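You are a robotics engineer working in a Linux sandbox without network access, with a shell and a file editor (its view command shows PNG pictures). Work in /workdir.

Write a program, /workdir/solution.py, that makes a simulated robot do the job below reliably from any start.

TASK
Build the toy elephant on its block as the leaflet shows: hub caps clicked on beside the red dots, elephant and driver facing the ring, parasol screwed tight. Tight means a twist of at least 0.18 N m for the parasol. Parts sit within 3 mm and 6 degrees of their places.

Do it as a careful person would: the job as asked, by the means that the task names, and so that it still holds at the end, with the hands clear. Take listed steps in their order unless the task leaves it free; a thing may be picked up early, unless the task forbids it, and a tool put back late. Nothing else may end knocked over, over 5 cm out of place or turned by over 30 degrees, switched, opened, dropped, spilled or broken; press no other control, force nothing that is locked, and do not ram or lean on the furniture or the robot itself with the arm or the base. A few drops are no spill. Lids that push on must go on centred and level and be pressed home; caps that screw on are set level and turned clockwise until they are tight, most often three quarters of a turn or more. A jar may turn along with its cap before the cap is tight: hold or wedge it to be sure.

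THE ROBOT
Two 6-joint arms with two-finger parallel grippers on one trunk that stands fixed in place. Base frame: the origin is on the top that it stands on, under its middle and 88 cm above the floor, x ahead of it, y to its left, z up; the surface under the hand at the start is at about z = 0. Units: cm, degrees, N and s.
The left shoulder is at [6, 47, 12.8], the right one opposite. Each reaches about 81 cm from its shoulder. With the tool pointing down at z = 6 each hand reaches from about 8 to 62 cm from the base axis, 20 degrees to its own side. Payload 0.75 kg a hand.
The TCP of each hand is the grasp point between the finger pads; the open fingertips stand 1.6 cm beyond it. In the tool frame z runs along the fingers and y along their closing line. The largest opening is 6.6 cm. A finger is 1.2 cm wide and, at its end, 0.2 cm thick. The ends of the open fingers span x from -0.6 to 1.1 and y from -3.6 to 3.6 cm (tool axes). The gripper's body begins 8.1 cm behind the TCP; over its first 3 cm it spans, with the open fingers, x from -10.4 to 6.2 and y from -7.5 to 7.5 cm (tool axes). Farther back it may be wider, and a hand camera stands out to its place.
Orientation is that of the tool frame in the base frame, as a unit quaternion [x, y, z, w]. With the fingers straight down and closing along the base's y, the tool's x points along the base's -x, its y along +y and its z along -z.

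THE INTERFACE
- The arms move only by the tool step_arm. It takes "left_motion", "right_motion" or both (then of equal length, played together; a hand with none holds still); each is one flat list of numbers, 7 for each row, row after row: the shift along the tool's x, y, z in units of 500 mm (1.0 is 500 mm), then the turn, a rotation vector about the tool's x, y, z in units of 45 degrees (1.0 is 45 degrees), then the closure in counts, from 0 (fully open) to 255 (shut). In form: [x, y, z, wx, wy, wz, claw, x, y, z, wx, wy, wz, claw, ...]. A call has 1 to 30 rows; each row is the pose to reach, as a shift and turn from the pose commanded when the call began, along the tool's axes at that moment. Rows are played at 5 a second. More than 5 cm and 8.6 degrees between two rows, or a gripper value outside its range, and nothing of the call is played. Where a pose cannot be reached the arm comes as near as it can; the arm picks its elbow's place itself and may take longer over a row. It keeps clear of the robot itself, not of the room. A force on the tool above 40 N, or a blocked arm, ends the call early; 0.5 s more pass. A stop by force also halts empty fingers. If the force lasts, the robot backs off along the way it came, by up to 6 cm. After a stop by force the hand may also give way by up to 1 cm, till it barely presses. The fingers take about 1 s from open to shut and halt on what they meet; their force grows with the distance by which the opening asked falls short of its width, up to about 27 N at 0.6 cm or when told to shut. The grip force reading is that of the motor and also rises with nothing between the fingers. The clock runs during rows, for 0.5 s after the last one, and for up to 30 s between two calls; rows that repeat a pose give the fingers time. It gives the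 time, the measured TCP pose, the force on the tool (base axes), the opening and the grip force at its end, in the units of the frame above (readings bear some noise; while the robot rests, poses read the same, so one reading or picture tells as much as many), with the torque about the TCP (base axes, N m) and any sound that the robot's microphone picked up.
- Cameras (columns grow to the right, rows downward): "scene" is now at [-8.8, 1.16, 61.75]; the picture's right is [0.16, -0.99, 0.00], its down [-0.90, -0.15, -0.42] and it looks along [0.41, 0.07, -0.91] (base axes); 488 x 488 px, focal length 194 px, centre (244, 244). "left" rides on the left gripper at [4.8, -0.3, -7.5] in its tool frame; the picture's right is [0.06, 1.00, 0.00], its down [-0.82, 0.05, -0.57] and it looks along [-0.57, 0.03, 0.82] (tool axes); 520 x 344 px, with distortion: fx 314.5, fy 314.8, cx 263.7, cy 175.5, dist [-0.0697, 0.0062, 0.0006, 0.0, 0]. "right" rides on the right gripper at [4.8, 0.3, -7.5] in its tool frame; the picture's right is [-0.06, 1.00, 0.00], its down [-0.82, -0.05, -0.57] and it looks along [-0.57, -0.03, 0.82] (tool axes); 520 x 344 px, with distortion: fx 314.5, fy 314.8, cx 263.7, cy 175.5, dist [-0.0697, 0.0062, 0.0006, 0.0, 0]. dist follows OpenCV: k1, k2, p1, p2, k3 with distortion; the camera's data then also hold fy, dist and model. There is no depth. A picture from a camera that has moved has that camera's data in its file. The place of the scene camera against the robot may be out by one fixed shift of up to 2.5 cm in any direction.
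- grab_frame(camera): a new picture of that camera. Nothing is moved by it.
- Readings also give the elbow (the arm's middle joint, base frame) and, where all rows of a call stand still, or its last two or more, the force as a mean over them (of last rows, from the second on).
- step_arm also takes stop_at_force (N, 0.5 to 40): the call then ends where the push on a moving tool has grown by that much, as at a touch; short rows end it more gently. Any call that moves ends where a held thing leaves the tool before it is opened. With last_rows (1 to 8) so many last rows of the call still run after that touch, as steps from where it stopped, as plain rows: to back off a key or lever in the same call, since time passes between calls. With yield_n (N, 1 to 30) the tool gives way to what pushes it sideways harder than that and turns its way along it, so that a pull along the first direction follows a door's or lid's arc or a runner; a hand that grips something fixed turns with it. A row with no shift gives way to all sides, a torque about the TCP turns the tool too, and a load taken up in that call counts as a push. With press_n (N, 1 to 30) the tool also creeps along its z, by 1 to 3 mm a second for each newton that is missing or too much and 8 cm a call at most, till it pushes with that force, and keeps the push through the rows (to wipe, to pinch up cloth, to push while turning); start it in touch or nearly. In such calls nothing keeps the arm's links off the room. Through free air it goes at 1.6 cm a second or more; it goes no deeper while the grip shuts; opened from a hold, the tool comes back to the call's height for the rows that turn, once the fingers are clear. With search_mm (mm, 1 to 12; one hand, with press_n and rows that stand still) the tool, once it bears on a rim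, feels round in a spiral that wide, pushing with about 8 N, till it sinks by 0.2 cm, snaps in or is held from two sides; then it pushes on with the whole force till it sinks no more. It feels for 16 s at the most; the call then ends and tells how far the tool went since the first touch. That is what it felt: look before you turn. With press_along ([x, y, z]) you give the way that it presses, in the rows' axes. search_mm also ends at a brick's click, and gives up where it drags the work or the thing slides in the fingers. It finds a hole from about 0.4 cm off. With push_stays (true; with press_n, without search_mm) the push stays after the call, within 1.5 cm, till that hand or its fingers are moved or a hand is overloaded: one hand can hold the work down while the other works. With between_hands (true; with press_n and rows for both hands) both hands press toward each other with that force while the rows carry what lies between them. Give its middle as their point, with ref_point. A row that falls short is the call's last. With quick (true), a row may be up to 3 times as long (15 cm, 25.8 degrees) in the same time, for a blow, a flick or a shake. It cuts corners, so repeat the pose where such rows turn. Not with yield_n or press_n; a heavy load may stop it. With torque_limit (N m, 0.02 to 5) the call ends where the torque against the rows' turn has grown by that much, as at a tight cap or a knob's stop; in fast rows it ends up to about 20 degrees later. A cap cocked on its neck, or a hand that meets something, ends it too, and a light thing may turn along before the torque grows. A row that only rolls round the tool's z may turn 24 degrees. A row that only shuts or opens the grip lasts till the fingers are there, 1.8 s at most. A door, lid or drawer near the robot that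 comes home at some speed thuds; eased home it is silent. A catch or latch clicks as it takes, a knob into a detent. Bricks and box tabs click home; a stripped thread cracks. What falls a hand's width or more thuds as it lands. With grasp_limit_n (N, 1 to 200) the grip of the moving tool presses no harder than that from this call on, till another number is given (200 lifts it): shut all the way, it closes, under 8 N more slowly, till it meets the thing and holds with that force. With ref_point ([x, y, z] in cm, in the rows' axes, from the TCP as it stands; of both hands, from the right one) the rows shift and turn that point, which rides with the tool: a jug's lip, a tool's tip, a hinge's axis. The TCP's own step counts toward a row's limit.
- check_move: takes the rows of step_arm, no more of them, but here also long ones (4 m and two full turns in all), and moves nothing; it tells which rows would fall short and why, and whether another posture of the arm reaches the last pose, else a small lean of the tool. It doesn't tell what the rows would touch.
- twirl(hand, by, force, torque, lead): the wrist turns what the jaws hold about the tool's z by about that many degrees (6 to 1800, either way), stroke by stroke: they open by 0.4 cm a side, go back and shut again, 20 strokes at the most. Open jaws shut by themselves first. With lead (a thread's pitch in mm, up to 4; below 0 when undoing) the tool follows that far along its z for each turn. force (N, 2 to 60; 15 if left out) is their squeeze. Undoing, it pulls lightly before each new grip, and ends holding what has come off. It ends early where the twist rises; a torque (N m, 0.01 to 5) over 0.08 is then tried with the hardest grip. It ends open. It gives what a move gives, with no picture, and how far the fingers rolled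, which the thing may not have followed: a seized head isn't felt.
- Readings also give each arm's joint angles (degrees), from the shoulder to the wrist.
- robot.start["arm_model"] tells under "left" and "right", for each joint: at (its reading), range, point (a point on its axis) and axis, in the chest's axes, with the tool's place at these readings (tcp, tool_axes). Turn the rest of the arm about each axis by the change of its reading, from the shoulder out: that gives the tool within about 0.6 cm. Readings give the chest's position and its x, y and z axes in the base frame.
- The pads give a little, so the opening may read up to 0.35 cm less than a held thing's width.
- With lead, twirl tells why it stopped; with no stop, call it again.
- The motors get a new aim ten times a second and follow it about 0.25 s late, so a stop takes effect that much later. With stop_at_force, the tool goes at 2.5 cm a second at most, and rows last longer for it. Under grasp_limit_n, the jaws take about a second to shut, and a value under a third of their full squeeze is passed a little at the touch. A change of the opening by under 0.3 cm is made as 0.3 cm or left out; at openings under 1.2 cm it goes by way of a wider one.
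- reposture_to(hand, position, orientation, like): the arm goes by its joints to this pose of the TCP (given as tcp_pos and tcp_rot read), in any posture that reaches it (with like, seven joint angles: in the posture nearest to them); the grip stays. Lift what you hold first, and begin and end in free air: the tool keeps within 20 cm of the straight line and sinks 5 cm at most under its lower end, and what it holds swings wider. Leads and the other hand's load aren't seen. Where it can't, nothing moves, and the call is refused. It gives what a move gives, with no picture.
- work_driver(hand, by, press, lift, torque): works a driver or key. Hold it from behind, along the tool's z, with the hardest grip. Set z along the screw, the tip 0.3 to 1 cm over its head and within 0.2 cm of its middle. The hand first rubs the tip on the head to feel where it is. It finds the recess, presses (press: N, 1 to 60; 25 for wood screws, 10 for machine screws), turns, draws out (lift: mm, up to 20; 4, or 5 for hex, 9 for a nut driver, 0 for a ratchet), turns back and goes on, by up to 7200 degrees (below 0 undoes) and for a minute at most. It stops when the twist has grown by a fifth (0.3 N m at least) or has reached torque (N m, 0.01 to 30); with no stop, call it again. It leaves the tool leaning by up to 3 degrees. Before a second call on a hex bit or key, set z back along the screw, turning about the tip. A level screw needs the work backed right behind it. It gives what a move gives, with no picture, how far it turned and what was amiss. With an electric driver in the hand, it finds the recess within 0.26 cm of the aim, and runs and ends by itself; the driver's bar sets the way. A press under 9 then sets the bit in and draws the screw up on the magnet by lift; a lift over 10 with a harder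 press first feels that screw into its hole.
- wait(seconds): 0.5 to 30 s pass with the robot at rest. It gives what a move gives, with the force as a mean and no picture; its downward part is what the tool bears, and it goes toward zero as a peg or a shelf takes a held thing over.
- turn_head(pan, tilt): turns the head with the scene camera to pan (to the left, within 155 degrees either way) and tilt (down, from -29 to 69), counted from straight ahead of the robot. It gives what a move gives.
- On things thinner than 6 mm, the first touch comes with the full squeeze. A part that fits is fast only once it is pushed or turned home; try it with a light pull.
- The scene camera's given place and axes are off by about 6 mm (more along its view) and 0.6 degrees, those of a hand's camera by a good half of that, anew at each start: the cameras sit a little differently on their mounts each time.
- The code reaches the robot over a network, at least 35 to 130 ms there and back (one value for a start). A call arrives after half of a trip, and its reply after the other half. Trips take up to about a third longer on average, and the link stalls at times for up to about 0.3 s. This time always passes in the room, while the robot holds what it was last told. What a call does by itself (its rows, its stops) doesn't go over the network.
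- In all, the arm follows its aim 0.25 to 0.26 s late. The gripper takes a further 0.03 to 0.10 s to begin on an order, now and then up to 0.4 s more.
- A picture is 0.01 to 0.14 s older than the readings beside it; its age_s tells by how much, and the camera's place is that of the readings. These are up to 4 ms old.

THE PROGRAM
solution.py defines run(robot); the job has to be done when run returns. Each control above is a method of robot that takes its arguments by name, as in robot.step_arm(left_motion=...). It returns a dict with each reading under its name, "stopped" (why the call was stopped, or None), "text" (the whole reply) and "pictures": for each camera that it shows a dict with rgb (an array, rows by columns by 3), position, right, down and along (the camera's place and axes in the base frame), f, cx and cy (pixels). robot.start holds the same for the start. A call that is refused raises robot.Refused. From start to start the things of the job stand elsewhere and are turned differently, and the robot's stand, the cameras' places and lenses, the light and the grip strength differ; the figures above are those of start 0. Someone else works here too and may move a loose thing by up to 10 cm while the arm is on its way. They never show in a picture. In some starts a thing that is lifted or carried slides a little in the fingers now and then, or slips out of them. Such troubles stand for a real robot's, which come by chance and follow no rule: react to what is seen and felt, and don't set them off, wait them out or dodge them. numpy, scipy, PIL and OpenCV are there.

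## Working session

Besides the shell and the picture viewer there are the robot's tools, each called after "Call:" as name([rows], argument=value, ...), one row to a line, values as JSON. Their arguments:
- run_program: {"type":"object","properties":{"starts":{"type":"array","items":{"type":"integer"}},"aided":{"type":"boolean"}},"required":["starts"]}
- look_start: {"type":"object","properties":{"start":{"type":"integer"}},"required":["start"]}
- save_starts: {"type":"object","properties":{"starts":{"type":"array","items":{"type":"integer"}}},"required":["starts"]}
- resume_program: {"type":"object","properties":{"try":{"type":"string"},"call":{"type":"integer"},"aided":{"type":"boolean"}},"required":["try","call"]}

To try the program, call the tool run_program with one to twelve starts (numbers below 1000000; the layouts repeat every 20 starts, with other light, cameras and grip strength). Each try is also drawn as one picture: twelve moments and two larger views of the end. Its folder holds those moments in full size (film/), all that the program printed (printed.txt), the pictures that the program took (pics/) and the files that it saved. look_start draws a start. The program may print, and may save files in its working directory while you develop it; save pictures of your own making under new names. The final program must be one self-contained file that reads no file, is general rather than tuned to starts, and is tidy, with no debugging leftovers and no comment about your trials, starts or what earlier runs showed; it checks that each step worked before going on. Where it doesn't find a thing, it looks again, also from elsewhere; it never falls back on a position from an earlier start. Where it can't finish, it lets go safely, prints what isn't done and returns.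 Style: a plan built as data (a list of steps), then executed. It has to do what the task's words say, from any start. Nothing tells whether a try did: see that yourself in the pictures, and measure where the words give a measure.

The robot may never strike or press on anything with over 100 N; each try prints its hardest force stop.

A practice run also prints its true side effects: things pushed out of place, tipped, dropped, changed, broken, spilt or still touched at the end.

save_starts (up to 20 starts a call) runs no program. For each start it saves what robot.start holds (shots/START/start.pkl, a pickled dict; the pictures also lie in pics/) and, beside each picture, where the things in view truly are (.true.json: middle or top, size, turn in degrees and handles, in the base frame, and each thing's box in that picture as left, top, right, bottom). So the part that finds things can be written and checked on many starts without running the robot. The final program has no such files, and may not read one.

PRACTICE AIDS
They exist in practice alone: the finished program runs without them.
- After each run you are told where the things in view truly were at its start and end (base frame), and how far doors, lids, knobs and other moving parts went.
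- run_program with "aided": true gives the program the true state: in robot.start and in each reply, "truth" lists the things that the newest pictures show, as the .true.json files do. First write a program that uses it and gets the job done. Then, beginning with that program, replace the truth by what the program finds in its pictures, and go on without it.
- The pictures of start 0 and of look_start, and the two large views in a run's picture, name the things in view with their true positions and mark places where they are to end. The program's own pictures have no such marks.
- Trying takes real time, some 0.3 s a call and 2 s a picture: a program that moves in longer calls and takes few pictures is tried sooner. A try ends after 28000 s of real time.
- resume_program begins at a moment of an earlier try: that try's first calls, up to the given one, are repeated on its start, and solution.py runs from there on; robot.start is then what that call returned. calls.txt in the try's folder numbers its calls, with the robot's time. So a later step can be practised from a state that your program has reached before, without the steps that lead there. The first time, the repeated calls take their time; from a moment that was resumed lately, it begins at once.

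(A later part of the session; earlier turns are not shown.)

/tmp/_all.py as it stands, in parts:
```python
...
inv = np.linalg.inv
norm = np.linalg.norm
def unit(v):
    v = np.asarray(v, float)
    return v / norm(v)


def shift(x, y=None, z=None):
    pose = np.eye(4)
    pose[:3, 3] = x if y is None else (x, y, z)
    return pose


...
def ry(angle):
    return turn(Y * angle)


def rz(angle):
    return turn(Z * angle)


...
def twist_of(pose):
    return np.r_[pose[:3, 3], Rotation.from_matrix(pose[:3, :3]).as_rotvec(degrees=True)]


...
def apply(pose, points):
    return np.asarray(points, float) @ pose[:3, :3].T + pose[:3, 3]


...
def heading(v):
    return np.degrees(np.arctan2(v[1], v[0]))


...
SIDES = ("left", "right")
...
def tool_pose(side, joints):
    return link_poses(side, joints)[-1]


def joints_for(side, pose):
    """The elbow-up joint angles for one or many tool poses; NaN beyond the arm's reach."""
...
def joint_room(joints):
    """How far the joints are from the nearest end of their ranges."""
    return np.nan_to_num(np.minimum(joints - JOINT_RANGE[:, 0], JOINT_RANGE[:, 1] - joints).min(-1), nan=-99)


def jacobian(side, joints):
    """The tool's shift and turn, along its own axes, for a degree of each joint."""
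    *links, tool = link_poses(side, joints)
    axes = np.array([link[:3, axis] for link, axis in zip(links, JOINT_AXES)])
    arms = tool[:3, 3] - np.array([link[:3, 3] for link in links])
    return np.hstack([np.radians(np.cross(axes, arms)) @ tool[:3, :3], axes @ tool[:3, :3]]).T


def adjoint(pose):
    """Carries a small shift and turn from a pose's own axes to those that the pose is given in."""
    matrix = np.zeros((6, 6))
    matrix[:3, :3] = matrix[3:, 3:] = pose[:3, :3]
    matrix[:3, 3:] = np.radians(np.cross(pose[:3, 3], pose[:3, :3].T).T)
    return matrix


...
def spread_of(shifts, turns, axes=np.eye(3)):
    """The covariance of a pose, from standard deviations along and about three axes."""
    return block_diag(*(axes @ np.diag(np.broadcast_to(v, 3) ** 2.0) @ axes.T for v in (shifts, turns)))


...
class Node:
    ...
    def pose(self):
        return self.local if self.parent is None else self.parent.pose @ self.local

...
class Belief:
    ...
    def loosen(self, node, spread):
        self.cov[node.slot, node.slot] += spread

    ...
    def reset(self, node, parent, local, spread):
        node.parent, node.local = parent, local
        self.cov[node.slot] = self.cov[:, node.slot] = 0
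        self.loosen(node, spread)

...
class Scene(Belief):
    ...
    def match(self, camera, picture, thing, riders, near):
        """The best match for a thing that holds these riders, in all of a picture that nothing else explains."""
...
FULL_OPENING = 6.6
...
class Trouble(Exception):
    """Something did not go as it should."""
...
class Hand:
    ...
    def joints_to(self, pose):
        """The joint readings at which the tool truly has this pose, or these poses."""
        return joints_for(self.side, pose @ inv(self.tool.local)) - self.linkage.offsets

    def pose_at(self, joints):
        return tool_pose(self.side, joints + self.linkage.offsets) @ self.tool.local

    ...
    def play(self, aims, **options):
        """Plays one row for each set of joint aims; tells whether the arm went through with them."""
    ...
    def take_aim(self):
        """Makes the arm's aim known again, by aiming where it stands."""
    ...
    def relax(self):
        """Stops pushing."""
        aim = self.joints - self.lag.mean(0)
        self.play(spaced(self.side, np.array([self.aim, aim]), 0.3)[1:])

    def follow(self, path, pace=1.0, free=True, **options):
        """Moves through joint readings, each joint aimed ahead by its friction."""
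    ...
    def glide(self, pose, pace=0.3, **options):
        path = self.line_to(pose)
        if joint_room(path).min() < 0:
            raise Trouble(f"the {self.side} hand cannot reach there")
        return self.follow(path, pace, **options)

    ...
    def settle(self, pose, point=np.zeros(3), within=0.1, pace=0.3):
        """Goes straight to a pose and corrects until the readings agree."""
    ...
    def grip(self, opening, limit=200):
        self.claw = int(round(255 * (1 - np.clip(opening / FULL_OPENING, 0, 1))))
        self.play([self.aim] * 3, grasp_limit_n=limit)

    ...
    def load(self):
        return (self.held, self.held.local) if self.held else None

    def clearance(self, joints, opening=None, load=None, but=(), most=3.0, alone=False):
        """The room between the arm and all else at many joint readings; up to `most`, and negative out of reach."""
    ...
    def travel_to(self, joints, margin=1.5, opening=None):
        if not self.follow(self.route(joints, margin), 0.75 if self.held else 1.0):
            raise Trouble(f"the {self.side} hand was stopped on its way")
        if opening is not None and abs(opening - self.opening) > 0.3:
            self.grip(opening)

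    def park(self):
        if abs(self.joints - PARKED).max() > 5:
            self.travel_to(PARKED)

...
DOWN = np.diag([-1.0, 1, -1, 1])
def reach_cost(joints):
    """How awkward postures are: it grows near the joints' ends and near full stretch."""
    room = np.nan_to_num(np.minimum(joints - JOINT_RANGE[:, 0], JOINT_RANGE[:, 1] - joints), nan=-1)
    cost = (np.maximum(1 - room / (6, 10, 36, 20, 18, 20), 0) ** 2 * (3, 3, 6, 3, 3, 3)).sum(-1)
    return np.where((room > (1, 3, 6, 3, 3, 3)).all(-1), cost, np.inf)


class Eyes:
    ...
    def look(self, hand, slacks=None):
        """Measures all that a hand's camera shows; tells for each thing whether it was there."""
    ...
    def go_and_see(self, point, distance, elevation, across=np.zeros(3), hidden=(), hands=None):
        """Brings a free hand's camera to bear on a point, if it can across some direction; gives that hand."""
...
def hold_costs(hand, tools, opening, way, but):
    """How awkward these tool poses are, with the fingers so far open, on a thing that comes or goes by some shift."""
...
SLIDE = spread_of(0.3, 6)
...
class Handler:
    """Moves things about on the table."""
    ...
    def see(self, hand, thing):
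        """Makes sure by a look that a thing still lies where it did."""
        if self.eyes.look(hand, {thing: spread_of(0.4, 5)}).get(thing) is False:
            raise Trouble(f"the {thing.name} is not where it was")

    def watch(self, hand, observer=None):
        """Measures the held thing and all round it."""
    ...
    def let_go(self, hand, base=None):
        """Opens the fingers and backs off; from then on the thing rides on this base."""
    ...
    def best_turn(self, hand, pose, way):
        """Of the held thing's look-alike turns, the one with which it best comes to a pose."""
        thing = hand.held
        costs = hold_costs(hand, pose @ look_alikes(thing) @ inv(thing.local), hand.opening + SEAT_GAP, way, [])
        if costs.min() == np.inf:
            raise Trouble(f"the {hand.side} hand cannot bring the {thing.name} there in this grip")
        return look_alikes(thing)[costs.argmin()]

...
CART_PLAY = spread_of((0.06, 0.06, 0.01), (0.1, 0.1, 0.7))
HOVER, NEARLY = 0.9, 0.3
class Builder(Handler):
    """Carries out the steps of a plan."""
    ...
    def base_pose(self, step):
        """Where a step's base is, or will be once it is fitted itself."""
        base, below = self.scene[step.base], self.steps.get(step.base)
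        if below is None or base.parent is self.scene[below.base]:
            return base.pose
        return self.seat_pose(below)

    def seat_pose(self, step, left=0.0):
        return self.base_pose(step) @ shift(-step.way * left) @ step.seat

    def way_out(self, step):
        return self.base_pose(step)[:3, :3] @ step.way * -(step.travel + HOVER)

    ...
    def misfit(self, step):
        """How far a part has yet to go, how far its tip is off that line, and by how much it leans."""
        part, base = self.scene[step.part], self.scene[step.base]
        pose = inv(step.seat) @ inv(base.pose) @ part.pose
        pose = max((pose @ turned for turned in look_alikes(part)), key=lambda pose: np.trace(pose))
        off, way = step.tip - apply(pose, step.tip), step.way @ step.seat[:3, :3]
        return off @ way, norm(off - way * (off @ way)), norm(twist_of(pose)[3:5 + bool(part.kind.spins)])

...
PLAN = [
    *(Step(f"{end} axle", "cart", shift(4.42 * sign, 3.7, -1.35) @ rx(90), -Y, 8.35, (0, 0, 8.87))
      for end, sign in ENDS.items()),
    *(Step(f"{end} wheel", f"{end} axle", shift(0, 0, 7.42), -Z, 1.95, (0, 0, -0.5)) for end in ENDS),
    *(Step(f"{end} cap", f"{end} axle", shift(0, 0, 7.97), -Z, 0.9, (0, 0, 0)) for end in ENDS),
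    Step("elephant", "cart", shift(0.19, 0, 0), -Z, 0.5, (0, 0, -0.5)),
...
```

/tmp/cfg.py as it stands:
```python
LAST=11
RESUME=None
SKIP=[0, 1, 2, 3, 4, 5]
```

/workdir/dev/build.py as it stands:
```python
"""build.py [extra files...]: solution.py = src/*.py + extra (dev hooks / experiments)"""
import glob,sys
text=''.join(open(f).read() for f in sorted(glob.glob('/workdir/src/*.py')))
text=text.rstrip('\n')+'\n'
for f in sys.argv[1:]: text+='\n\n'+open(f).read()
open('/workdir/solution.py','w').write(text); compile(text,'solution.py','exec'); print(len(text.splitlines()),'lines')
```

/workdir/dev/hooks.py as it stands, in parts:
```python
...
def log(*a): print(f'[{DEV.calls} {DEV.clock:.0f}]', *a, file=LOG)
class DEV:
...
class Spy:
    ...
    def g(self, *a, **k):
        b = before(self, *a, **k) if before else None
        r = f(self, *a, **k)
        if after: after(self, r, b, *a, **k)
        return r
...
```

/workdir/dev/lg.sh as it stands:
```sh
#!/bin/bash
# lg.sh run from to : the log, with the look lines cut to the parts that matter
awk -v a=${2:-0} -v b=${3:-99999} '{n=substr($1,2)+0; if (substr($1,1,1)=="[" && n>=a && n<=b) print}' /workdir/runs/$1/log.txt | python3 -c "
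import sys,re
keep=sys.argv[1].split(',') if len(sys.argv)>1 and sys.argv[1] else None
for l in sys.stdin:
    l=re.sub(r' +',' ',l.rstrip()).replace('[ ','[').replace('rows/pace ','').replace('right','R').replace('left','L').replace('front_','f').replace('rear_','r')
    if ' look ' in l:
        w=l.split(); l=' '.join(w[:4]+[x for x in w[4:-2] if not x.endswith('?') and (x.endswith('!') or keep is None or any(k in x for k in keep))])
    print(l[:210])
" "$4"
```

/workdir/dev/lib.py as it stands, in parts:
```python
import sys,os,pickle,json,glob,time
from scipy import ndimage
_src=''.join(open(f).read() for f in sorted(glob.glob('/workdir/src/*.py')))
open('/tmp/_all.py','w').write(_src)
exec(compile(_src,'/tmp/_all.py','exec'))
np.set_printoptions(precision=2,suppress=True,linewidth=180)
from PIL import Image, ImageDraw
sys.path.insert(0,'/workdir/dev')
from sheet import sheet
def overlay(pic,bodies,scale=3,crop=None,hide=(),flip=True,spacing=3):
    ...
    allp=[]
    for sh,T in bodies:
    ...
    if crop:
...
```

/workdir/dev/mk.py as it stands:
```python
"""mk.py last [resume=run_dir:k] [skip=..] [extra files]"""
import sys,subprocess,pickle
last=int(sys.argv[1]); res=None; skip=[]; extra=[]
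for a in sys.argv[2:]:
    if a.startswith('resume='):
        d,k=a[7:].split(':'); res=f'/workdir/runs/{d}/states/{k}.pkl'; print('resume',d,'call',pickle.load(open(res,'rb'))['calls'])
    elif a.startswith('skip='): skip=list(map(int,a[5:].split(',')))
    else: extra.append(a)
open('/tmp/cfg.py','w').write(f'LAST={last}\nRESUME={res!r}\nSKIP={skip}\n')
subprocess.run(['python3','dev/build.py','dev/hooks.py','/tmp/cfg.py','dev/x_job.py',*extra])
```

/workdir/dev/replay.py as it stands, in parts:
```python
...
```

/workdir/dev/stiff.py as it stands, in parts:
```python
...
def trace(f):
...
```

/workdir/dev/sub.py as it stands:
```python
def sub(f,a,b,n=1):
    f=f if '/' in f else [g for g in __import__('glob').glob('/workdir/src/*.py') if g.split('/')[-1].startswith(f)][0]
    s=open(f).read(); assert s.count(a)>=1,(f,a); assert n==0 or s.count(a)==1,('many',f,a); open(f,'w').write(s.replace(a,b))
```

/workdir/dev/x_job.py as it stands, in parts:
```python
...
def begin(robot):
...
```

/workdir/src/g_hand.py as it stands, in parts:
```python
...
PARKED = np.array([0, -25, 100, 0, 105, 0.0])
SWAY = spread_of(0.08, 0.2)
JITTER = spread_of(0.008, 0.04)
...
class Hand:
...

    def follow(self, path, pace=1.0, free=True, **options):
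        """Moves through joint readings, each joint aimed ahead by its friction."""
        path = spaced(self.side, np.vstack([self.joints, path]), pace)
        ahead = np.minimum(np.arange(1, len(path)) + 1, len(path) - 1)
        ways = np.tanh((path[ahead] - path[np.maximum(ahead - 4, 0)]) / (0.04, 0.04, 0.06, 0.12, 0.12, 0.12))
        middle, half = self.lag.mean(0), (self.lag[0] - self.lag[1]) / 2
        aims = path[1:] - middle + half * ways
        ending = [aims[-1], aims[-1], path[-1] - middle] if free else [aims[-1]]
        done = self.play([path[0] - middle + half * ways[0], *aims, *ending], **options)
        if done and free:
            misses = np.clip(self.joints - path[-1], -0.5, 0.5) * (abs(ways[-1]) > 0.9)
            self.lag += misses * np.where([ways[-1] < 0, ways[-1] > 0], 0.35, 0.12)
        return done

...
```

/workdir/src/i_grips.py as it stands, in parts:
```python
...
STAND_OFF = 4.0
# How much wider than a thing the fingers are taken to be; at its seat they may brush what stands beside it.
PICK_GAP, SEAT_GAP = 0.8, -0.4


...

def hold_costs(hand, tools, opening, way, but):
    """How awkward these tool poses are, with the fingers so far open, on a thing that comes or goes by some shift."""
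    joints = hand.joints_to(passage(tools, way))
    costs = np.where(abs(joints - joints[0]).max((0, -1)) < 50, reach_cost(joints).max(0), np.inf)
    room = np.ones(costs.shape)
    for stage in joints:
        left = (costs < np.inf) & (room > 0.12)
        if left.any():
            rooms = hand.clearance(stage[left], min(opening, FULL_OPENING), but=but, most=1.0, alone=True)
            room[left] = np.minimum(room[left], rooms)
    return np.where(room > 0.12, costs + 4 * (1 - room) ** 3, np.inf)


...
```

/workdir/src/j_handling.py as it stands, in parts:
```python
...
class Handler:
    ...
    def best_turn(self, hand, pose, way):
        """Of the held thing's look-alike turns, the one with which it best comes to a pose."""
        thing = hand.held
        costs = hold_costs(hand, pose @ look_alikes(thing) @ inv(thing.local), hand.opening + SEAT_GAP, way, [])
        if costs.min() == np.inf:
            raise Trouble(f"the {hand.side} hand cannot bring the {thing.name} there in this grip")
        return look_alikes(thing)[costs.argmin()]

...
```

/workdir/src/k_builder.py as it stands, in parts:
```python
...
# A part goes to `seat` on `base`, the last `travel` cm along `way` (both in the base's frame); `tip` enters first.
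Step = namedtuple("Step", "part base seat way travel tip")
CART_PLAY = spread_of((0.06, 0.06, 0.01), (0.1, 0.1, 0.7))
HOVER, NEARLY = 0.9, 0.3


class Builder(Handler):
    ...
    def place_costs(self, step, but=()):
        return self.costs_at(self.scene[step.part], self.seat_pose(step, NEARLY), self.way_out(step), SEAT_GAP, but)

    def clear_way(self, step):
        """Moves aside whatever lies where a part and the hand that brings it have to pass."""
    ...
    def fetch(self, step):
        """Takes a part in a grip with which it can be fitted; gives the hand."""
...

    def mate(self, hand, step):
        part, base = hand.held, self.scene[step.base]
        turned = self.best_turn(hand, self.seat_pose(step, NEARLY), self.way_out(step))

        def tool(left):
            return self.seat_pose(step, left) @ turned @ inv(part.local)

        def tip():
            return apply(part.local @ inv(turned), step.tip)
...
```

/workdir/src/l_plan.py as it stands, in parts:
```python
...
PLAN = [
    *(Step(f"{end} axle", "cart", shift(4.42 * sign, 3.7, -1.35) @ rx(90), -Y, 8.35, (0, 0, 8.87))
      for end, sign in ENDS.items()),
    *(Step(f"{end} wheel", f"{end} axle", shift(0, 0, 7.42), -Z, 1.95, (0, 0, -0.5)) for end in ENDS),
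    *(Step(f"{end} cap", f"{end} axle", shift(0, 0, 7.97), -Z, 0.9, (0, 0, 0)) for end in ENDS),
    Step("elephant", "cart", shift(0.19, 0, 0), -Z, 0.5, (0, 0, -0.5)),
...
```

```bash
cd /workdir && python3 - <<'E'
exec(open('/workdir/dev/sub.py').read())
sub('i_','''# How much wider than a thing the fingers are taken to be; at its seat they may brush what stands beside it.
PICK_GAP, SEAT_GAP = 0.8, -0.4
''','''# How much wider than a thing the fingers are taken to be as they come to it.
PICK_GAP = 0.8
''')
sub('i_','def hold_costs(hand, tools, opening, way, but):','def hold_costs(hand, tools, opening, way, but, least=0.12):')
sub('i_','(room > 0.12)\n','(room > least)\n')
sub('i_','np.where(room > 0.12, costs','np.where(room > least, costs')
sub('j_','hand.opening + SEAT_GAP, way, [])','hand.opening, way, [], least=-0.05)')
sub('k_','self.way_out(step), SEAT_GAP, but)','self.way_out(step), step.gap, but)')
sub('k_','''Step = namedtuple("Step", "part base seat way travel tip")''','''Step = namedtuple("Step", "part base seat way travel tip gap backed finish", defaults=[0.0, False, None])''')
sub('l_','8.35, (0, 0, 8.87))','8.35, (0, 0, 8.87), gap=-0.4)')
sub('l_','1.95, (0, 0, -0.5)) for','1.95, (0, 0, -0.5), backed=True) for')
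sub('l_','0.9, (0, 0, 0)) for','0.9, (0, 0, 0), backed=True) for')
sub('k_','''    def mate(self, hand, step):''','''    def brace(self, hand, step):
        """Sets a hand's shut fingertips behind a fitted axle's hub, and pushes the axle home."""
        axle, way = self.scene[step.part], self.base_pose(step)[:3, :3] @ step.way
        grid = np.array(list(product(range(-40, 41, 20), range(30, 71, 10), range(-90, 91, 45))))
        turns = [rz(heading(way) + aside) @ ry(-lean) @ DOWN @ rz(spin) for aside, lean, spin in grid]

        def tool(turned, left):
            reach = FINGERTIPS @ (way @ turned[:3, :3])
            touch = FINGERTIPS[reach > reach.max() - 0.05].mean(0)
            return shift(apply(self.seat_pose(step, left), (0, 0, -0.5))) @ turned @ shift(-touch)

        joints = hand.joints_to(np.array([[tool(turned, left) for turned in turns] for left in (0, 4)]))
        room = np.minimum(hand.clearance(joints[0], 0, but=list(self.scene.things.values()), most=4) - 2,
                          hand.clearance(joints[1], FULL_OPENING, but=[axle], most=1.5))
        room = np.minimum(room, 2.5 * hand.clearance(joints[0], 0, but=[axle], alone=True))
        costs = reach_cost(joints).max(0) + abs(grid - (0, 50, 0)) @ (0.03, 0.04, 0.02) + 4 * np.maximum(1.5 - room, 0)
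        if (costs + np.where(room > 0.3, 0, np.inf)).min() == np.inf:
            raise Trouble(f"the {hand.side} hand cannot get behind the {axle.name}")
        turned = turns[np.argmin(np.where(room > 0.3, costs, np.inf))]
        self.scene.loosen(axle, spread_of((0.02, 0.02, 0.5), 0.2))
        hand.travel_to(hand.joints_to(tool(turned, max(self.misfit(step)[0], 0) + 4)), opening=FULL_OPENING)
        self.see(hand, axle)
        hand.settle(tool(turned, self.misfit(step)[0] + 1.2), within=0.2)
        self.see(hand, axle)
        hand.grip(0)
        hand.glide(tool(turned, -0.15), 0.12, free=False)
        self.scene.reset(axle, axle.parent, step.seat, spread_of((0.04, 0.04, 0.1), (0.5, 0.5, 0)))
        self.scene.loosen(self.scene["cart"], CART_PLAY)
        return way

    def mate(self, hand, step):''')
sub('k_','HOVER, NEARLY = 0.9, 0.3\n','HOVER, NEARLY = 0.9, 0.3\nFINGERTIPS = np.array(list(product((-0.15, 0.85), (-0.15, 0.15), [1.6])))\n')
E
cat > /tmp/x1.py <<'E'
def run(robot):
    b, first = begin(robot); L, R = b.hands
    try:
        for st in PLAN[:2]:
            way = b.brace(L, st); log('braced', L.tool.pose[:3, 2], L.joints)
            base = tool_pose('left', L.aim)
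            for d in (0.3, 0.6, 0.9, 1.2, 1.5, 1.8, 1.2, 0.6, 0):
                if not L.play([joints_for('left', shift(way * d) @ base)] * 3): break
                log('push', d, 'at', L.tool.pose[:3, 3], 'F', L.force, 'e', L.aim - L.joints)
            L.relax(); L.glide(shift(-2.5 * way) @ L.tool.pose); L.grip(6.6)
            b.scene.loosen(b.scene['cart'], CART_PLAY); b.eyes.look(L); log('cart', twist_of(b.scene['cart'].local), b.misfit(st))
    except Exception:
        log(traceback.format_exc()); print(traceback.format_exc()[-300:])
E
python3 dev/mk.py 5 resume=014_start3:2 /tmp/x1.py
```

```text
2031 lines
resume 014_start3 call 114
```

Call:
resume_program(try="014_start3", call=114)

```text
start 3: the program ran to its end; ended at 272 s after 37 calls; force stops 1, the hardest at 40 N; side effects: none; picture: runs/018_start3/film.png
truly, at the start (base frame, cm): wheeled axle middle [23.4, 18.5, 3.0], turned 90.0 degrees; spoked wheel middle [12.5, -11.9, 3.0], turned 20.0 degrees; wheeled axle middle [30.2, 18.5, 3.0], turned 90.0 degrees; spoked wheel middle [18.9, -9.6, 3.0], turned 20.0 degrees; brass elephant middle [40.2, 15.6, 5.0], turned 2.0 degrees; red saddle middle [30.5, 34.1, 1.7], turned 0.0 degrees; round seat middle [3.5, 15.1, 1.0], turned -113.0 degrees; elephant driver middle [35.7, -12.4, 2.0], turned 102.0 degrees; parasol middle [24.8, -30.8, 2.4], turned 17.0 degrees; toy cart middle [31.7, 3.0, 4.7], turned -90.0 degrees; axle rest middle [26.8, 18.7, 1.6], turned -90.0 degrees; wheel rack middle [16.8, -13.6, 1.2], turned -70.0 degrees; toy elephant leaflet middle [55.5, 8.9, 13.3], turned -90.0 degrees; parasol block middle [41.6, -22.0, 1.0], turned -90.0 degrees
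truly, at the end (base frame, cm): wheeled axle middle [28.2, 2.9, 4.3], turned -3.0 degrees; spoked wheel middle [12.5, -11.9, 3.0], turned 20.0 degrees; wheeled axle middle [36.9, 2.4, 4.3], turned 177.0 degrees; spoked wheel middle [18.9, -9.6, 3.0], turned 20.0 degrees; brass elephant middle [14.8, 3.0, 5.0], turned -60.0 degrees; red saddle middle [30.5, 34.1, 1.7], turned 0.0 degrees; round seat middle [3.5, 15.1, 1.0], turned -113.0 degrees; elephant driver middle [35.7, -12.4, 2.0], turned 102.0 degrees; parasol middle [24.8, -30.8, 2.4], turned 17.0 degrees; toy cart middle [31.7, 3.1, 4.7], turned -93.0 degrees; axle rest middle [28.3, 20.3, 1.6], turned -90.0 degrees; toy elephant leaflet middle [55.5, 8.9, 13.3], turned -90.0 degrees; wheel rack middle [16.8, -13.6, 1.2], turned -70.0 degrees; parasol block middle [41.6, -22.0, 1.0], turned -90.0 degrees
```

```bash
cd /workdir && dev/lg.sh 018_start3 0 999 axle,cart
```

```text
[115 222] move L 1.0 err [0.1 0.08 0.49] at [28.79 12.49 5.64] F [-0.7 0.2 1.4] op 6.59
[116 222] look L cart:0.59/161 faxle:0.60/342 raxle:0.72/89
[117 225] move L 0.3 err [0.13 -0.1 0.23] at [28.79 9.63 5.38] F [1.1 1. -0.2] op 6.59
[118 227] move L 0.3 err [-0.04 -0.09 0.08] at [28.63 9.63 5.24] F [-2. -1.1 -2.6] op 6.59
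[119 227] look L cart:0.57/171 faxle:0.63/430 raxle:0.69/115
[120 229] grip L 0.00 -> 0.0 15.5
[121 232] move L 0.12 err [0.29 0.24 -0.14] at [28.94 8.41 5.02] F [-6.7 15.5 2.5] op 0.00
[121 232] braced [0. -0.76 -0.64] [-45.21 13.84 124.72 -88.55 34.62 121.82]
[122 233] push 0.3 at [29.18 8.39 4.85] F [-6.8 20.5 1.9] e [-0.97 -0.24 -1.16 -0.44 0.43 -0.03]
[123 234] push 0.6 at [29.31 8.38 4.69] F [-8. 24.6 2.6] e [-1.3 -0.19 -1.51 -0.39 0.57 -0.46]
[124 235] push 0.9 at [29.3 8.17 4.77] F [-8.1 26.6 3. ] e [-1.41 0.02 -1.57 -0.97 0.44 -0.01]
[125 236] push 1.2 at [29.5 8.15 4.55] F [-9. 32.1 2.3] e [-1.77 -0.09 -1.72 -1.34 0.6 0.2 ]
[126 238] push 1.5 at [29.66 8.16 4.25] F [-8.3 36.6 3.9] e [-2.11 -0.23 -2. -1.43 0.77 0.1 ]
[127 239] REPLY step_arm stopped in row 3 (L hand): the force on the tool passed its limit at 40 N (the readings are from after the stop); the commanded pose is now the measured one {'stopped in row 3 (L hand)'
[130 243] move L 0.3 err [-0.02 -0.05 0.18] at [29.95 10.64 4.22] F [-0.7 -0.1 -1.4] op 0.00
[131 245] grip L 6.60 -> 6.61 0.2
[132 245] look L cart:0.68/210 faxle:0.59/395 raxle:0.71/43
[132 245] cart [-0.03 -0.02 -0. -0.03 -0.23 0.72] (np.float64(0.0854007861911743), np.float64(0.02754468555782136), np.float64(0.24714257912723764))
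[133 248] move L 1.0 err [0.35 -0.06 0.27] at [37.76 12.19 5.49] F [6.3 -2.3 -0.7] op 6.61
[134 248] look L cart:0.55/146 raxle:0.61/339 faxle:0.75/98
[135 251] move L 0.3 err [-0.06 -0.09 -0.1 ] at [37.33 9.47 5.09] F [-2.6 0.3 -1.8] op 6.61
[136 251] look L cart:0.61/147 raxle:0.64/413 faxle:0.71/106
[137 253] grip L 0.00 -> 0.0 17.4
[138 256] move L 0.12 err [0.21 0.24 -0.08] at [37.61 8.36 5.11] F [-9. 11.9 2.9] op 0.00
[138 256] braced [0.01 -0.76 -0.65] [-36.26 22.66 109.37 -74.4 41.62 111.6 ]
[139 257] push 0.3 at [37.83 8.35 4.91] F [-10.2 16.4 2.2] e [-0.85 -0.3 -0.83 -0.86 0.2 0.27]
[140 258] push 0.6 at [38.05 8.34 4.72] F [-9.5 20.2 2.5] e [-1.24 -0.42 -0.98 -0.85 0.28 0.01]
[141 259] push 0.9 at [38.25 8.09 4.74] F [-9.5 20. 2.1] e [-1.39 -0.46 -0.88 -0.83 0.41 0.16]
[142 260] push 1.2 at [38.29 8.08 4.74] F [-10. 23.4 2. ] e [-1.69 -0.24 -1.12 -1.32 0.24 0.44]
[143 262] push 1.5 at [38.45 8.02 4.67] F [-11.4 27.3 3.6] e [-2.04 -0.23 -1.24 -1.44 0.16 0.3 ]
[144 263] push 1.8 at [38.55 7.96 4.63] F [-13.2 33.2 5.6] e [-2.37 -0.17 -1.36 -1.75 -0.09 0.13]
[145 264] push 1.2 at [38.57 7.97 4.62] F [2.8 15.7 3.6] e [-1.68 -0.65 -0.62 -1.4 0.58 0.32]
[146 265] push 0.6 at [38.49 8.02 4.56] F [9.4 1.7 -1.5] e [-1.1 -1.19 -0.06 -0.61 0.83 0.38]
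[147 267] push 0 at [37.72 8.13 4.2 ] F [8.2 -5.4 -3.9] e [-0.28 -1.71 -0.04 -0.41 0.35 0.32]
[149 270] move L 0.3 err [0.03 -0.01 -0.07] at [37.7 10.63 4.14] F [-3.6 0.9 -3. ] op 0.00
[150 272] grip L 6.60 -> 6.61 0.0
[151 272] look L cart:0.67/147 raxle:0.64/375 faxle:0.72/73
[151 272] cart [0.02 0.08 -0.02 -0.19 -0.3 -0.92] (np.float64(-0.04503451329069996), np.float64(0.05816639077212215), np.float64(0.18246097769314082))
```

```bash
cd /workdir && cat > /tmp/t.py <<'E'
__name__='x'
exec(open('/workdir/dev/stiff.py').read())
D=trace('/workdir/runs/018_start3/trace.pkl')
for lo,hi in((121,126),(138,147)):
    print()
    for d in D:
        if lo<=d['call']<=hi:
            R=tool_pose('left',d['q'])[:3,:3]; J=jacobian('left',d['q']); Jv=R@np.degrees(J[:3])/100; Jw=R@J[3:]
            print(d['call'],'tau',-(Jv.T@d['F']+Jw.T@d['M']),'e',d['aim']-d['q'],'M',d['M'])
    print('unit y',-Jv.T@Y*10)
E
python3 /tmp/t.py
```

```text
121 tau [-0.82 -0.1  -4.78 -1.08 -0.65  0.09] e [-0.65 -0.24 -1.13  0.47  0.08 -0.98] M [-0.13  0.19 -0.08]
122 tau [-2.04 -0.67 -6.26 -1.37 -0.26  0.15] e [-0.97 -0.24 -1.16 -0.44  0.43 -0.03] M [-0.12  0.19  0.01]
123 tau [-2.49 -0.72 -7.44 -1.68 -0.26  0.13] e [-1.3  -0.19 -1.51 -0.39  0.57 -0.46] M [-0.07  0.2  -0.04]
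124 tau [-2.92 -0.63 -7.83 -1.77 -0.2   0.13] e [-1.41  0.02 -1.57 -0.97  0.44 -0.01] M [-0.06  0.18 -0.01]
125 tau [-3.97 -1.41 -9.74 -2.16  0.08  0.2 ] e [-1.77 -0.09 -1.72 -1.34  0.6   0.2 ] M [-0.01  0.21  0.06]
126 tau [ -5.24  -1.03 -10.3   -2.43   0.41   0.09] e [-2.11 -0.23 -2.   -1.43  0.77  0.1 ] M [ 0.09  0.15 -0.04]
unit y [-2.33 -0.58 -2.53 -0.62  0.61  0.  ]

138 tau [-0.13  0.24 -3.89 -1.   -1.6   0.1 ] e [-0.51 -0.22 -0.67 -0.71 -0.04  0.4 ] M [-0.12  0.22 -0.1 ]
139 tau [-1.16 -0.39 -5.31 -1.42 -1.54  0.14] e [-0.85 -0.3  -0.83 -0.86  0.2   0.27] M [-0.13  0.22 -0.04]
140 tau [-2.66 -0.39 -5.76 -1.74 -1.18  0.08] e [-1.24 -0.42 -0.98 -0.85  0.28  0.01] M [-0.06  0.15 -0.05]
141 tau [-2.57 -0.58 -5.85 -1.78 -1.19  0.06] e [-1.39 -0.46 -0.88 -0.83  0.41  0.16] M [-0.04  0.15 -0.09]
142 tau [-3.52 -0.85 -6.7  -2.02 -1.15  0.12] e [-1.69 -0.24 -1.12 -1.32  0.24  0.44] M [-0.05  0.19 -0.04]
143 tau [-4.23 -0.36 -7.34 -2.25 -1.36  0.11] e [-2.04 -0.23 -1.24 -1.44  0.16  0.3 ] M [-0.04  0.2  -0.06]
144 tau [-5.5   0.18 -8.37 -2.56 -1.57  0.19] e [-2.37 -0.17 -1.36 -1.75 -0.09  0.13] M [-0.04  0.25  0.  ]
145 tau [-6.13  1.17 -1.23 -0.96  1.15 -0.09] e [-1.68 -0.65 -0.62 -1.4   0.58  0.32] M [ 0.22 -0.11 -0.01]
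146 tau [-4.45 -0.08  1.82  0.05  2.34 -0.1 ] e [-1.1  -1.19 -0.06 -0.61  0.83  0.38] M [ 0.21 -0.32  0.23]
147 tau [-1.68 -1.04  2.1   0.37  1.86 -0.04] e [-0.28 -1.71 -0.04 -0.41  0.35  0.32] M [ 0.22 -0.21  0.18]
unit y [-3.13 -0.49 -1.97 -0.79  0.43 -0.  ]
```

```bash
cd /workdir && cat > /tmp/x1.py <<'E'
def run(robot):
    robot = Spy(robot); DEV.step = None; b = Builder(robot, PLAN)
    for h in b.hands: h.take_aim()
    for h in b.hands: h.park()
    for h, spots in zip(b.hands, ([(32, 52, 0, 0), (50, 50, 0, 40), (36, 55, 70, 45), (36, 50, -80, 45)], [(32, -52, 0, 0), (50, -50, 0, 40), (36, -55, -70, 45), (36, -50, 80, 45)])):
        h.grip(0)
        for x, y, yaw, lean in spots:
            R = rz(yaw) @ ry(-lean) @ DOWN
            h.follow([h.joints_to(shift(x, y, 7) @ R)]); h.glide(shift(x, y, 4) @ R)
            z = 4
            while z > -2.5:
                z -= 0.5; h.glide(shift(x, y, z) @ R, 0.1, free=False)
                if h.tool.pose[2, 3] > z + 0.4: break
            base = tool_pose(h.side, h.aim); aim0 = h.aim
            for way in ((0, 0, -1), (0.5, 0, -1), (0, 0.6, -1), (0, -0.6, -1)):
                for d in (0.0, 0.3, 0.6, 0.9, 1.2):
                    ok = h.play([joints_for(h.side, shift(np.array(way) * d) @ base)] * 3)
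                    log('push', h.side, x, y, way, d, 'at', h.tool.pose[:3, 3], 'F', h.force)
                    if not ok or norm(h.force) > 30: break
            h.relax(); h.glide(shift(x, y, 7) @ R)
        h.park()
E
python3 dev/mk.py 5 /tmp/x1.py; python3 - <<'E'
import json
for s in (4,14):
  print(s,[(t['name'],t['centre'][:2]) for t in json.load(open(f'/workdir/shots/{s}/pics/000_scene.true.json'))['things'] if abs(t['centre'][1])>30])
E
```

```text
2039 lines
4 [('parasol', [54.6, -34.5])]
14 [('red saddle', [40.5, 34.8]), ('parasol', [39.2, -39.4])]
```

Call:
run_program(starts=[4])

```text
start 4: the program crashed; ended at 42 s after 20 calls; force stops 0; side effects: none; picture: runs/019_start4/film.png
truly, at the start (base frame, cm): wheeled axle middle [27.8, 19.1, 3.0], turned 91.0 degrees; spoked wheel middle [24.4, -18.5, 3.0], turned 25.0 degrees; wheeled axle middle [34.6, 19.2, 3.0], turned 91.0 degrees; spoked wheel middle [30.5, -15.6, 3.0], turned 25.0 degrees; brass elephant middle [47.4, 15.0, 5.0], turned 158.0 degrees; red saddle middle [24.0, 1.3, 1.7], turned 126.0 degrees; round seat middle [11.3, 12.3, 1.0], turned 105.0 degrees; elephant driver middle [48.0, -13.8, 2.0], turned 49.0 degrees; red hub cap middle [33.2, -21.2, 3.0], turned 25.0 degrees; parasol middle [54.6, -34.5, 2.4], turned -137.0 degrees; axle rest middle [31.2, 19.3, 1.6], turned -89.0 degrees; toy cart middle [36.8, -2.0, 4.7], turned -90.0 degrees; wheel rack middle [28.8, -19.7, 1.2], turned -65.0 degrees; parasol block middle [46.6, -27.0, 1.0], turned -90.0 degrees; toy elephant leaflet middle [65.0, -0.1, 13.3], turned -90.0 degrees
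truly, at the end (base frame, cm): wheeled axle middle [27.8, 19.1, 3.0], turned 91.0 degrees; spoked wheel middle [24.4, -18.5, 3.0], turned 25.0 degrees; wheeled axle middle [34.6, 19.2, 3.0], turned 91.0 degrees; spoked wheel middle [30.5, -15.6, 3.0], turned 25.0 degrees; brass elephant middle [47.4, 15.0, 5.0], turned 158.0 degrees; red saddle middle [24.0, 1.3, 1.7], turned 126.0 degrees; round seat middle [11.3, 12.3, 1.0], turned 105.0 degrees; elephant driver middle [48.0, -13.8, 2.0], turned 49.0 degrees; red hub cap middle [27.0, -24.1, 3.0], turned 25.0 degrees; red hub cap middle [33.2, -21.2, 3.0], turned 25.0 degrees; parasol middle [54.6, -34.5, 2.4], turned -137.0 degrees; axle rest middle [31.2, 19.3, 1.6], turned -89.0 degrees; wheel rack middle [28.8, -19.7, 1.2], turned -65.0 degrees; parasol block middle [46.6, -27.0, 1.0], turned -90.0 degrees
Traceback (most recent call last):
  File "solution.py", line 2027, in run
    h.follow([h.joints_to(shift(x, y, 7) @ R)]); h.glide(shift(x, y, 4) @ R)
                                                 ~~~~~~~^^^^^^^^^^^^^^^^^^^^
  File "solution.py", line 1237, in glide
    raise Trouble(f"the {self.side} hand cannot reach there")
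<run_path>.Trouble: the left hand cannot reach there
```

```bash
cd /workdir && cat > /tmp/t.py <<'E'
__name__='x'
exec(open('/workdir/dev/stiff.py').read())
import re
D={d['call']:d for d in trace('/workdir/runs/019_start4/trace.pkl')}
ramps=[]
for l in open('/workdir/runs/019_start4/log.txt'):
    m=re.match(r'\[(\d+) \d+\] push .*\) ([\d.]+) at',l)
    if m:
        if float(m.group(2))==0: ramps.append([])
        elif int(m.group(1)) in D and D[int(m.group(1))]['done']: ramps[-1].append(D[int(m.group(1))])
E=[];T=[]
for r in ramps:
    if len(r)<3: continue
    e=[];t=[]
    for d in r:
        s=d['side']; R=tool_pose(s,d['q'])[:3,:3]; J=adjoint(shift(0,0,-1.6))@jacobian(s,d['q']); Jv=R@np.degrees(J[:3])/100
        e.append(d['aim']-d['q']); t.append(-Jv.T@d['F'])
    E.append(e[-1]-e[0]); T.append(t[-1]-t[0])
E=np.array(E);T=np.array(T)
for k in range(6):
    a=(E[:,k]@T[:,k]); print(k+1,'K %.2f..%.2f'%(a/(E[:,k]@E[:,k]),(T[:,k]@T[:,k])/a),'rms e %.2f tau %.2f'%(E[:,k].std(),T[:,k].std()))
for e,t in list(zip(E,T))[::2]: print(e,t)
E
python3 /tmp/t.py
```

```text
Traceback (most recent call last):
  File "/tmp/t.py", line 21, in <module>
    a=(E[:,k]@T[:,k]); print(k+1,'K %.2f..%.2f'%(a/(E[:,k]@E[:,k]),(T[:,k]@T[:,k])/a),'rms e %.2f tau %.2f'%(E[:,k].std(),T[:,k].std()))
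       ~^^^^^
IndexError: too many indices for array: array is 1-dimensional, but 2 were indexed
```

```bash
cd /workdir && python3 - <<'E'
s=open('/tmp/x1.py').read()
s=s.replace("([(32, 52, 0, 0), (50, 50, 0, 40), (36, 55, 70, 45), (36, 50, -80, 45)], [(32, -52, 0, 0), (50, -50, 0, 40), (36, -55, -70, 45), (36, -50, 80, 45)])","([(42, 47, 0, 10), (58, 45, 0, 30), (42, 55, 50, 45), (46, 40, -60, 45)], [(42, -47, 0, 10), (62, -48, 0, 30), (42, -55, -50, 45), (44, -42, 60, 45)])")
open('/tmp/x1.py','w').write(s)
exec(open('/workdir/dev/lib.py').read())
for side,spots in zip(SIDES,([(42, 47, 0, 10), (58, 45, 0, 30), (42, 55, 50, 45), (46, 40, -60, 45)], [(42, -47, 0, 10), (62, -48, 0, 30), (42, -55, -50, 45), (44, -42, 60, 45)])):
    for x,y,yaw,lean in spots: print([round(float(joint_room(joints_for(side,shift(x,y,z)@rz(yaw)@ry(-lean)@DOWN)))) for z in (7,-2)],end=' ')
E
python3 dev/mk.py 5 /tmp/x1.py
```

```text
[38, 23] [23, 9] [22, 20] [36, 34] [38, 23] [27, 14] [22, 20] [32, 30] 2039 lines
```

Call:
run_program(starts=[4])

```text
start 4: the program ran to its end; ended at 311 s after 174 calls; force stops 1, the hardest at 41 N; side effects: none; picture: runs/020_start4/film.png
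truly, at the start (base frame, cm): wheeled axle middle [27.8, 19.1, 3.0], turned 91.0 degrees; spoked wheel middle [24.4, -18.5, 3.0], turned 25.0 degrees; wheeled axle middle [34.6, 19.2, 3.0], turned 91.0 degrees; spoked wheel middle [30.5, -15.6, 3.0], turned 25.0 degrees; brass elephant middle [47.4, 15.0, 5.0], turned 158.0 degrees; red saddle middle [24.0, 1.3, 1.7], turned 126.0 degrees; round seat middle [11.3, 12.3, 1.0], turned 105.0 degrees; elephant driver middle [48.0, -13.8, 2.0], turned 49.0 degrees; red hub cap middle [33.2, -21.2, 3.0], turned 25.0 degrees; parasol middle [54.6, -34.5, 2.4], turned -137.0 degrees; axle rest middle [31.2, 19.3, 1.6], turned -89.0 degrees; toy cart middle [36.8, -2.0, 4.7], turned -90.0 degrees; wheel rack middle [28.8, -19.7, 1.2], turned -65.0 degrees; parasol block middle [46.6, -27.0, 1.0], turned -90.0 degrees; toy elephant leaflet middle [65.0, -0.1, 13.3], turned -90.0 degrees
truly, at the end (base frame, cm): wheeled axle middle [27.8, 19.1, 3.0], turned 91.0 degrees; spoked wheel middle [24.4, -18.5, 3.0], turned 25.0 degrees; wheeled axle middle [34.6, 19.2, 3.0], turned 91.0 degrees; spoked wheel middle [30.5, -15.6, 3.0], turned 25.0 degrees; brass elephant middle [47.4, 15.0, 5.0], turned 158.0 degrees; red saddle middle [24.0, 1.3, 1.7], turned 126.0 degrees; round seat middle [11.3, 12.3, 1.0], turned 105.0 degrees; elephant driver middle [48.0, -13.8, 2.0], turned 49.0 degrees; red hub cap middle [27.0, -24.1, 3.0], turned 25.0 degrees; red hub cap middle [33.2, -21.2, 3.0], turned 25.0 degrees; parasol middle [54.6, -34.5, 2.4], turned -137.0 degrees; wheel rack middle [28.8, -19.7, 1.2], turned -65.0 degrees; parasol block middle [46.6, -27.0, 1.0], turned -90.0 degrees; axle rest middle [31.2, 19.3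, 1.6], turned -89.0 degrees
```

```bash
cd /workdir && sed -i 's/019_start4/020_start4/g' /tmp/t.py && python3 /tmp/t.py
```

```text
1 K 2.66..2.82 rms e 0.42 tau 1.16
2 K 4.70..5.58 rms e 0.10 tau 1.82
3 K 8.78..29.60 rms e 0.14 tau 1.90
4 K -0.27..-1.88 rms e 0.26 tau 0.19
5 K -0.21..-12.48 rms e 0.29 tau 1.00
6 K -0.00..-0.00 rms e 0.45 tau 0.00
[-0.06  0.81 -0.16  0.42 -0.27 -0.43] [-0.11  2.29 -0.06 -0.01 -0.35  0.  ]
[-0.41  0.75  0.05  0.26 -0.68 -0.43] [-0.75  6.22  4.08 -0.16  1.28 -0.  ]
[ 0.53  1.06 -0.14 -0.03 -0.45  0.43] [ 1.12  4.37  0.33  0.2  -0.59  0.  ]
[-0.41  0.86 -0.06  0.32 -0.44 -0.76] [-1.02  2.57 -0.85  0.11 -1.92  0.  ]
```

```bash
cd /workdir && grep push runs/020_start4/log.txt | cut -c1-120 | sed -n '1,12p;40,52p'; cat > /tmp/t.py <<'E'
__name__='x'
exec(open('/workdir/dev/stiff.py').read())
import re
D={d['call']:d for d in trace('/workdir/runs/020_start4/trace.pkl')}
rows=[];g=[]
for l in open('/workdir/runs/020_start4/log.txt'):
    m=re.match(r'\[(\d+) \d+\] push (\w+ \d+ -?\d+) .*\) ([\d.]+) at',l)
    if m and int(m.group(1)) in D and D[int(m.group(1))]['done']: rows.append(D[int(m.group(1))]); g.append(m.group(2))
E=[];T=[]
for d in rows:
    s=d['side']; R=tool_pose(s,d['q'])[:3,:3]; J=jacobian(s,d['q']); Jv=R@np.degrees(J[:3])/100; Jw=R@J[3:]
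    E.append(d['aim']-d['q']); T.append(-Jv.T@d['F']-Jw.T@d['M'])
E=np.array(E);T=np.array(T); g=np.array(g)
for n in set(g): E[g==n]-=E[g==n].mean(0); T[g==n]-=T[g==n].mean(0)
for k in range(6):
    a=(E[:,k]@T[:,k]); print(k+1,'K %.2f..%.2f'%(a/(E[:,k]@E[:,k]),(T[:,k]@T[:,k])/a),'rms e %.2f tau %.2f'%(E[:,k].std(),T[:,k].std()))
E
python3 /tmp/t.py
```

```text
[14 30] push left 42 47 (0, 0, -1) 0.0 at [42.05 46.89  1.66] F [-4.1 -0.9 27.9]
[15 32] push left 42 47 (0, 0, -1) 0.3 at [42.05 46.89  1.66] F [-11.2  -0.4  33.9]
[16 33] push left 42 47 (0.5, 0, -1) 0.0 at [42.05 46.89  1.66] F [-10.6   0.1  26.3]
[17 34] push left 42 47 (0.5, 0, -1) 0.3 at [42.05 46.89  1.66] F [-15.7  -1.4  32.7]
[18 36] push left 42 47 (0, 0.6, -1) 0.0 at [42.05 46.89  1.66] F [-5.3 -1.5 26.3]
[19 37] push left 42 47 (0, 0.6, -1) 0.3 at [42.05 46.89  1.66] F [-6.1 -3.3 35.5]
[20 38] push left 42 47 (0, -0.6, -1) 0.0 at [42.05 46.9   1.67] F [-9.3 -0.7 25.2]
[21 39] push left 42 47 (0, -0.6, -1) 0.3 at [42.04 46.9   1.66] F [-9.3  0.9 32.3]
[32 62] push left 58 45 (0, 0, -1) 0.0 at [58.11 45.06  1.66] F [-6.6 -0.1 16.3]
[33 63] push left 58 45 (0, 0, -1) 0.3 at [58.12 45.06  1.65] F [-8.   0.3 22.2]
[34 64] push left 58 45 (0, 0, -1) 0.6 at [58.11 45.07  1.64] F [-11.4   0.4  25.1]
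[35 65] push left 58 45 (0, 0, -1) 0.9 at [58.11 45.07  1.64] F [-13.4   0.7  27.8]
[84 148] push left 46 40 (0, 0.6, -1) 0.6 at [46.06 40.01  2.06] F [-17.4  -0.6  26. ]
[85 149] push left 46 40 (0, -0.6, -1) 0.0 at [46.05 40.    2.06] F [-12.1   3.9  17.2]
[86 150] push left 46 40 (0, -0.6, -1) 0.3 at [46.06 40.01  2.05] F [-14.2   8.6  25. ]
[99 181] push right 42 -47 (0, 0, -1) 0.0 at [ 42.01 -46.94   1.81] F [-7.6 -0.6 30. ]
[100 182] push right 42 -47 (0.5, 0, -1) 0.0 at [ 42.01 -46.94   1.81] F [-6.7  0.1 30.3]
[101 183] push right 42 -47 (0, 0.6, -1) 0.0 at [ 42.01 -46.94   1.81] F [-8.3 -0.3 28.9]
[102 184] push right 42 -47 (0, -0.6, -1) 0.0 at [ 42.01 -46.94   1.81] F [-8.8 -0.3 29.1]
[112 205] push right 62 -48 (0, 0, -1) 0.0 at [ 61.95 -48.03   2.15] F [-10.6   0.7  17.1]
[113 206] push right 62 -48 (0, 0, -1) 0.3 at [ 62.07 -48.02   2.14] F [-10.1   0.6  17.5]
[114 207] push right 62 -48 (0, 0, -1) 0.6 at [ 62.07 -48.02   2.12] F [-9.9  0.3 22.4]
[115 208] push right 62 -48 (0, 0, -1) 0.9 at [ 62.12 -48.02   2.12] F [-10.    0.5  23.5]
[116 210] push right 62 -48 (0, 0, -1) 1.2 at [ 62.18 -48.     2.14] F [-16.   -0.1  24.5]
[117 211] push right 62 -48 (0.5, 0, -1) 0.0 at [ 62.18 -48.     2.18] F [-11.8   0.2   9. ]
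1 K 3.05..3.75 rms e 0.28 tau 0.95
2 K 3.76..6.36 rms e 0.39 tau 1.92
3 K 6.29..14.03 rms e 0.17 tau 1.62
4 K 0.25..1.52 rms e 0.33 tau 0.20
5 K 0.20..20.60 rms e 0.35 tau 0.70
6 K -0.02..-0.79 rms e 0.32 tau 0.04
```

```bash
cd /workdir && python3 - <<'E'
exec(open('/workdir/dev/sub.py').read())
sub('g_','''SWAY = spread_of''','''STIFFNESS = np.array([300, 470, 640, 120, 150, 100])  # of the joints, in N cm for a degree
SWAY = spread_of''')
sub('g_','''    def follow(self, path, pace=1.0, free=True, **options):
        """Moves through joint readings, each joint aimed ahead by its friction."""''','''    def follow(self, path, pace=1.0, free=True, force=np.zeros(3), **options):
        """Moves through joint readings, each joint aimed ahead by its friction and by its share of a force."""''')
sub('g_','''        middle, half = self.lag.mean(0), (self.lag[0] - self.lag[1]) / 2
''','''        torques = force @ self.pose_at(path[-1])[:3, :3] @ np.degrees(jacobian(self.side, path[-1])[:3])
        middle, half = self.lag.mean(0) - torques / STIFFNESS, (self.lag[0] - self.lag[1]) / 2
''')
s=open('src/k_builder.py').read()
a=s.index("        hand.grip(0)\n        hand.glide(tool(turned, -0.15)")
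s=s[:a]+'''        hand.grip(0)

        def back(force):
            hand.glide(tool(turned, -0.1), 0.12, free=False, force=way * force)
            self.scene.loosen(self.scene["cart"], CART_PLAY * 4)

        back(0)
        self.scene.reset(axle, axle.parent, step.seat, spread_of((0.04, 0.04, 0.05), (0.5, 0.5, 0)))
        back(4)
        return back

    def unbrace(self, hand, axle):
        hand.relax()
        hand.glide(shift(-2.5 * axle.pose[:3, 2]) @ hand.tool.pose, 0.25)
        hand.grip(FULL_OPENING)
        self.scene.loosen(self.scene["cart"], CART_PLAY)
        self.see(hand, axle)

    def mate(self, hand, step):
        part, base = hand.held, self.scene[step.base]
        turned = self.best_turn(hand, self.seat_pose(step, NEARLY), self.way_out(step))

        def tool(left):
            return self.seat_pose(step, left) @ turned @ inv(part.local)

        def tip():
            return apply(part.local @ inv(turned), step.tip)

        hand.travel_to(hand.joints_to(shift(0, 0, 1.5) @ tool(step.travel + HOVER)), 1.2)
        self.watch(hand)
        back = self.brace(hand.other, self.steps[step.base]) if step.backed else None
        if back:
            self.watch(hand)
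        hand.settle(tool(step.travel + 0.8), tip(), 0.2)
        self.watch(hand)
        observer = None
        stages = [max(step.travel - depth, -0.15) for depth in np.arange(0.6, step.travel + 4.3, 4.2)]
        for attempt in range(5):
            if attempt == 1 and step.travel < 1.6 and not step.backed:
                entry = apply(self.seat_pose(step, step.travel), step.tip)
                observer = self.eyes.go_and_see(entry, 19, 35, unit(entry - hand.camera.pose[:3, 3]), [part, base])
            hand.settle(tool(step.travel + 0.3), tip(), 0.08, 0.15)
            self.watch(hand, observer)
            for left in stages:
                hand.glide(tool(left), 0.12, free=False)
                self.scene.loosen(self.scene["cart"], CART_PLAY)
                self.watch(hand, observer)
                if self.misfit(step)[0] > step.travel - 0.25:
                    break
            else:
                if step.finish == "click":
                    self.click(hand, step, tool, back)
                return
        raise Trouble(f"the {part.name} does not go in")

    def click(self, hand, step, tool, back):
        way = self.base_pose(step)[:3, :3] @ step.way
        for force in (4, 8, 12, 16, 20, 24):
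            back(force + 4)
            hand.glide(tool(self.misfit(step)[0] - 0.1), 0.12, free=False, force=way * force)
            self.watch(hand)
            if "click" in hand.reply["text"]:
                break
        hand.relax()

    def fit(self, step):
        self.clear_way(step)
        hand = self.fetch(step)
        self.mate(hand, step)
        self.let_go(hand, self.scene[step.base])
        if step.backed:
            self.unbrace(hand.other, self.scene[step.base])
        part = self.scene[step.part]
        self.scene.loosen(part, spread_of(0.08, 1))
        self.eyes.look(hand, {part: SLIDE})
'''
open('src/k_builder.py','w').write(s)
sub('l_','0.9, (0, 0, 0), backed=True) for','0.9, (0, 0, 0), backed=True, finish="click") for')
E
python3 dev/mk.py 6 resume=014_start3:2 /dev/stdin <<'E'
_pick0 = Handler.pick
E
```

```text
2047 lines
resume 014_start3 call 114
```

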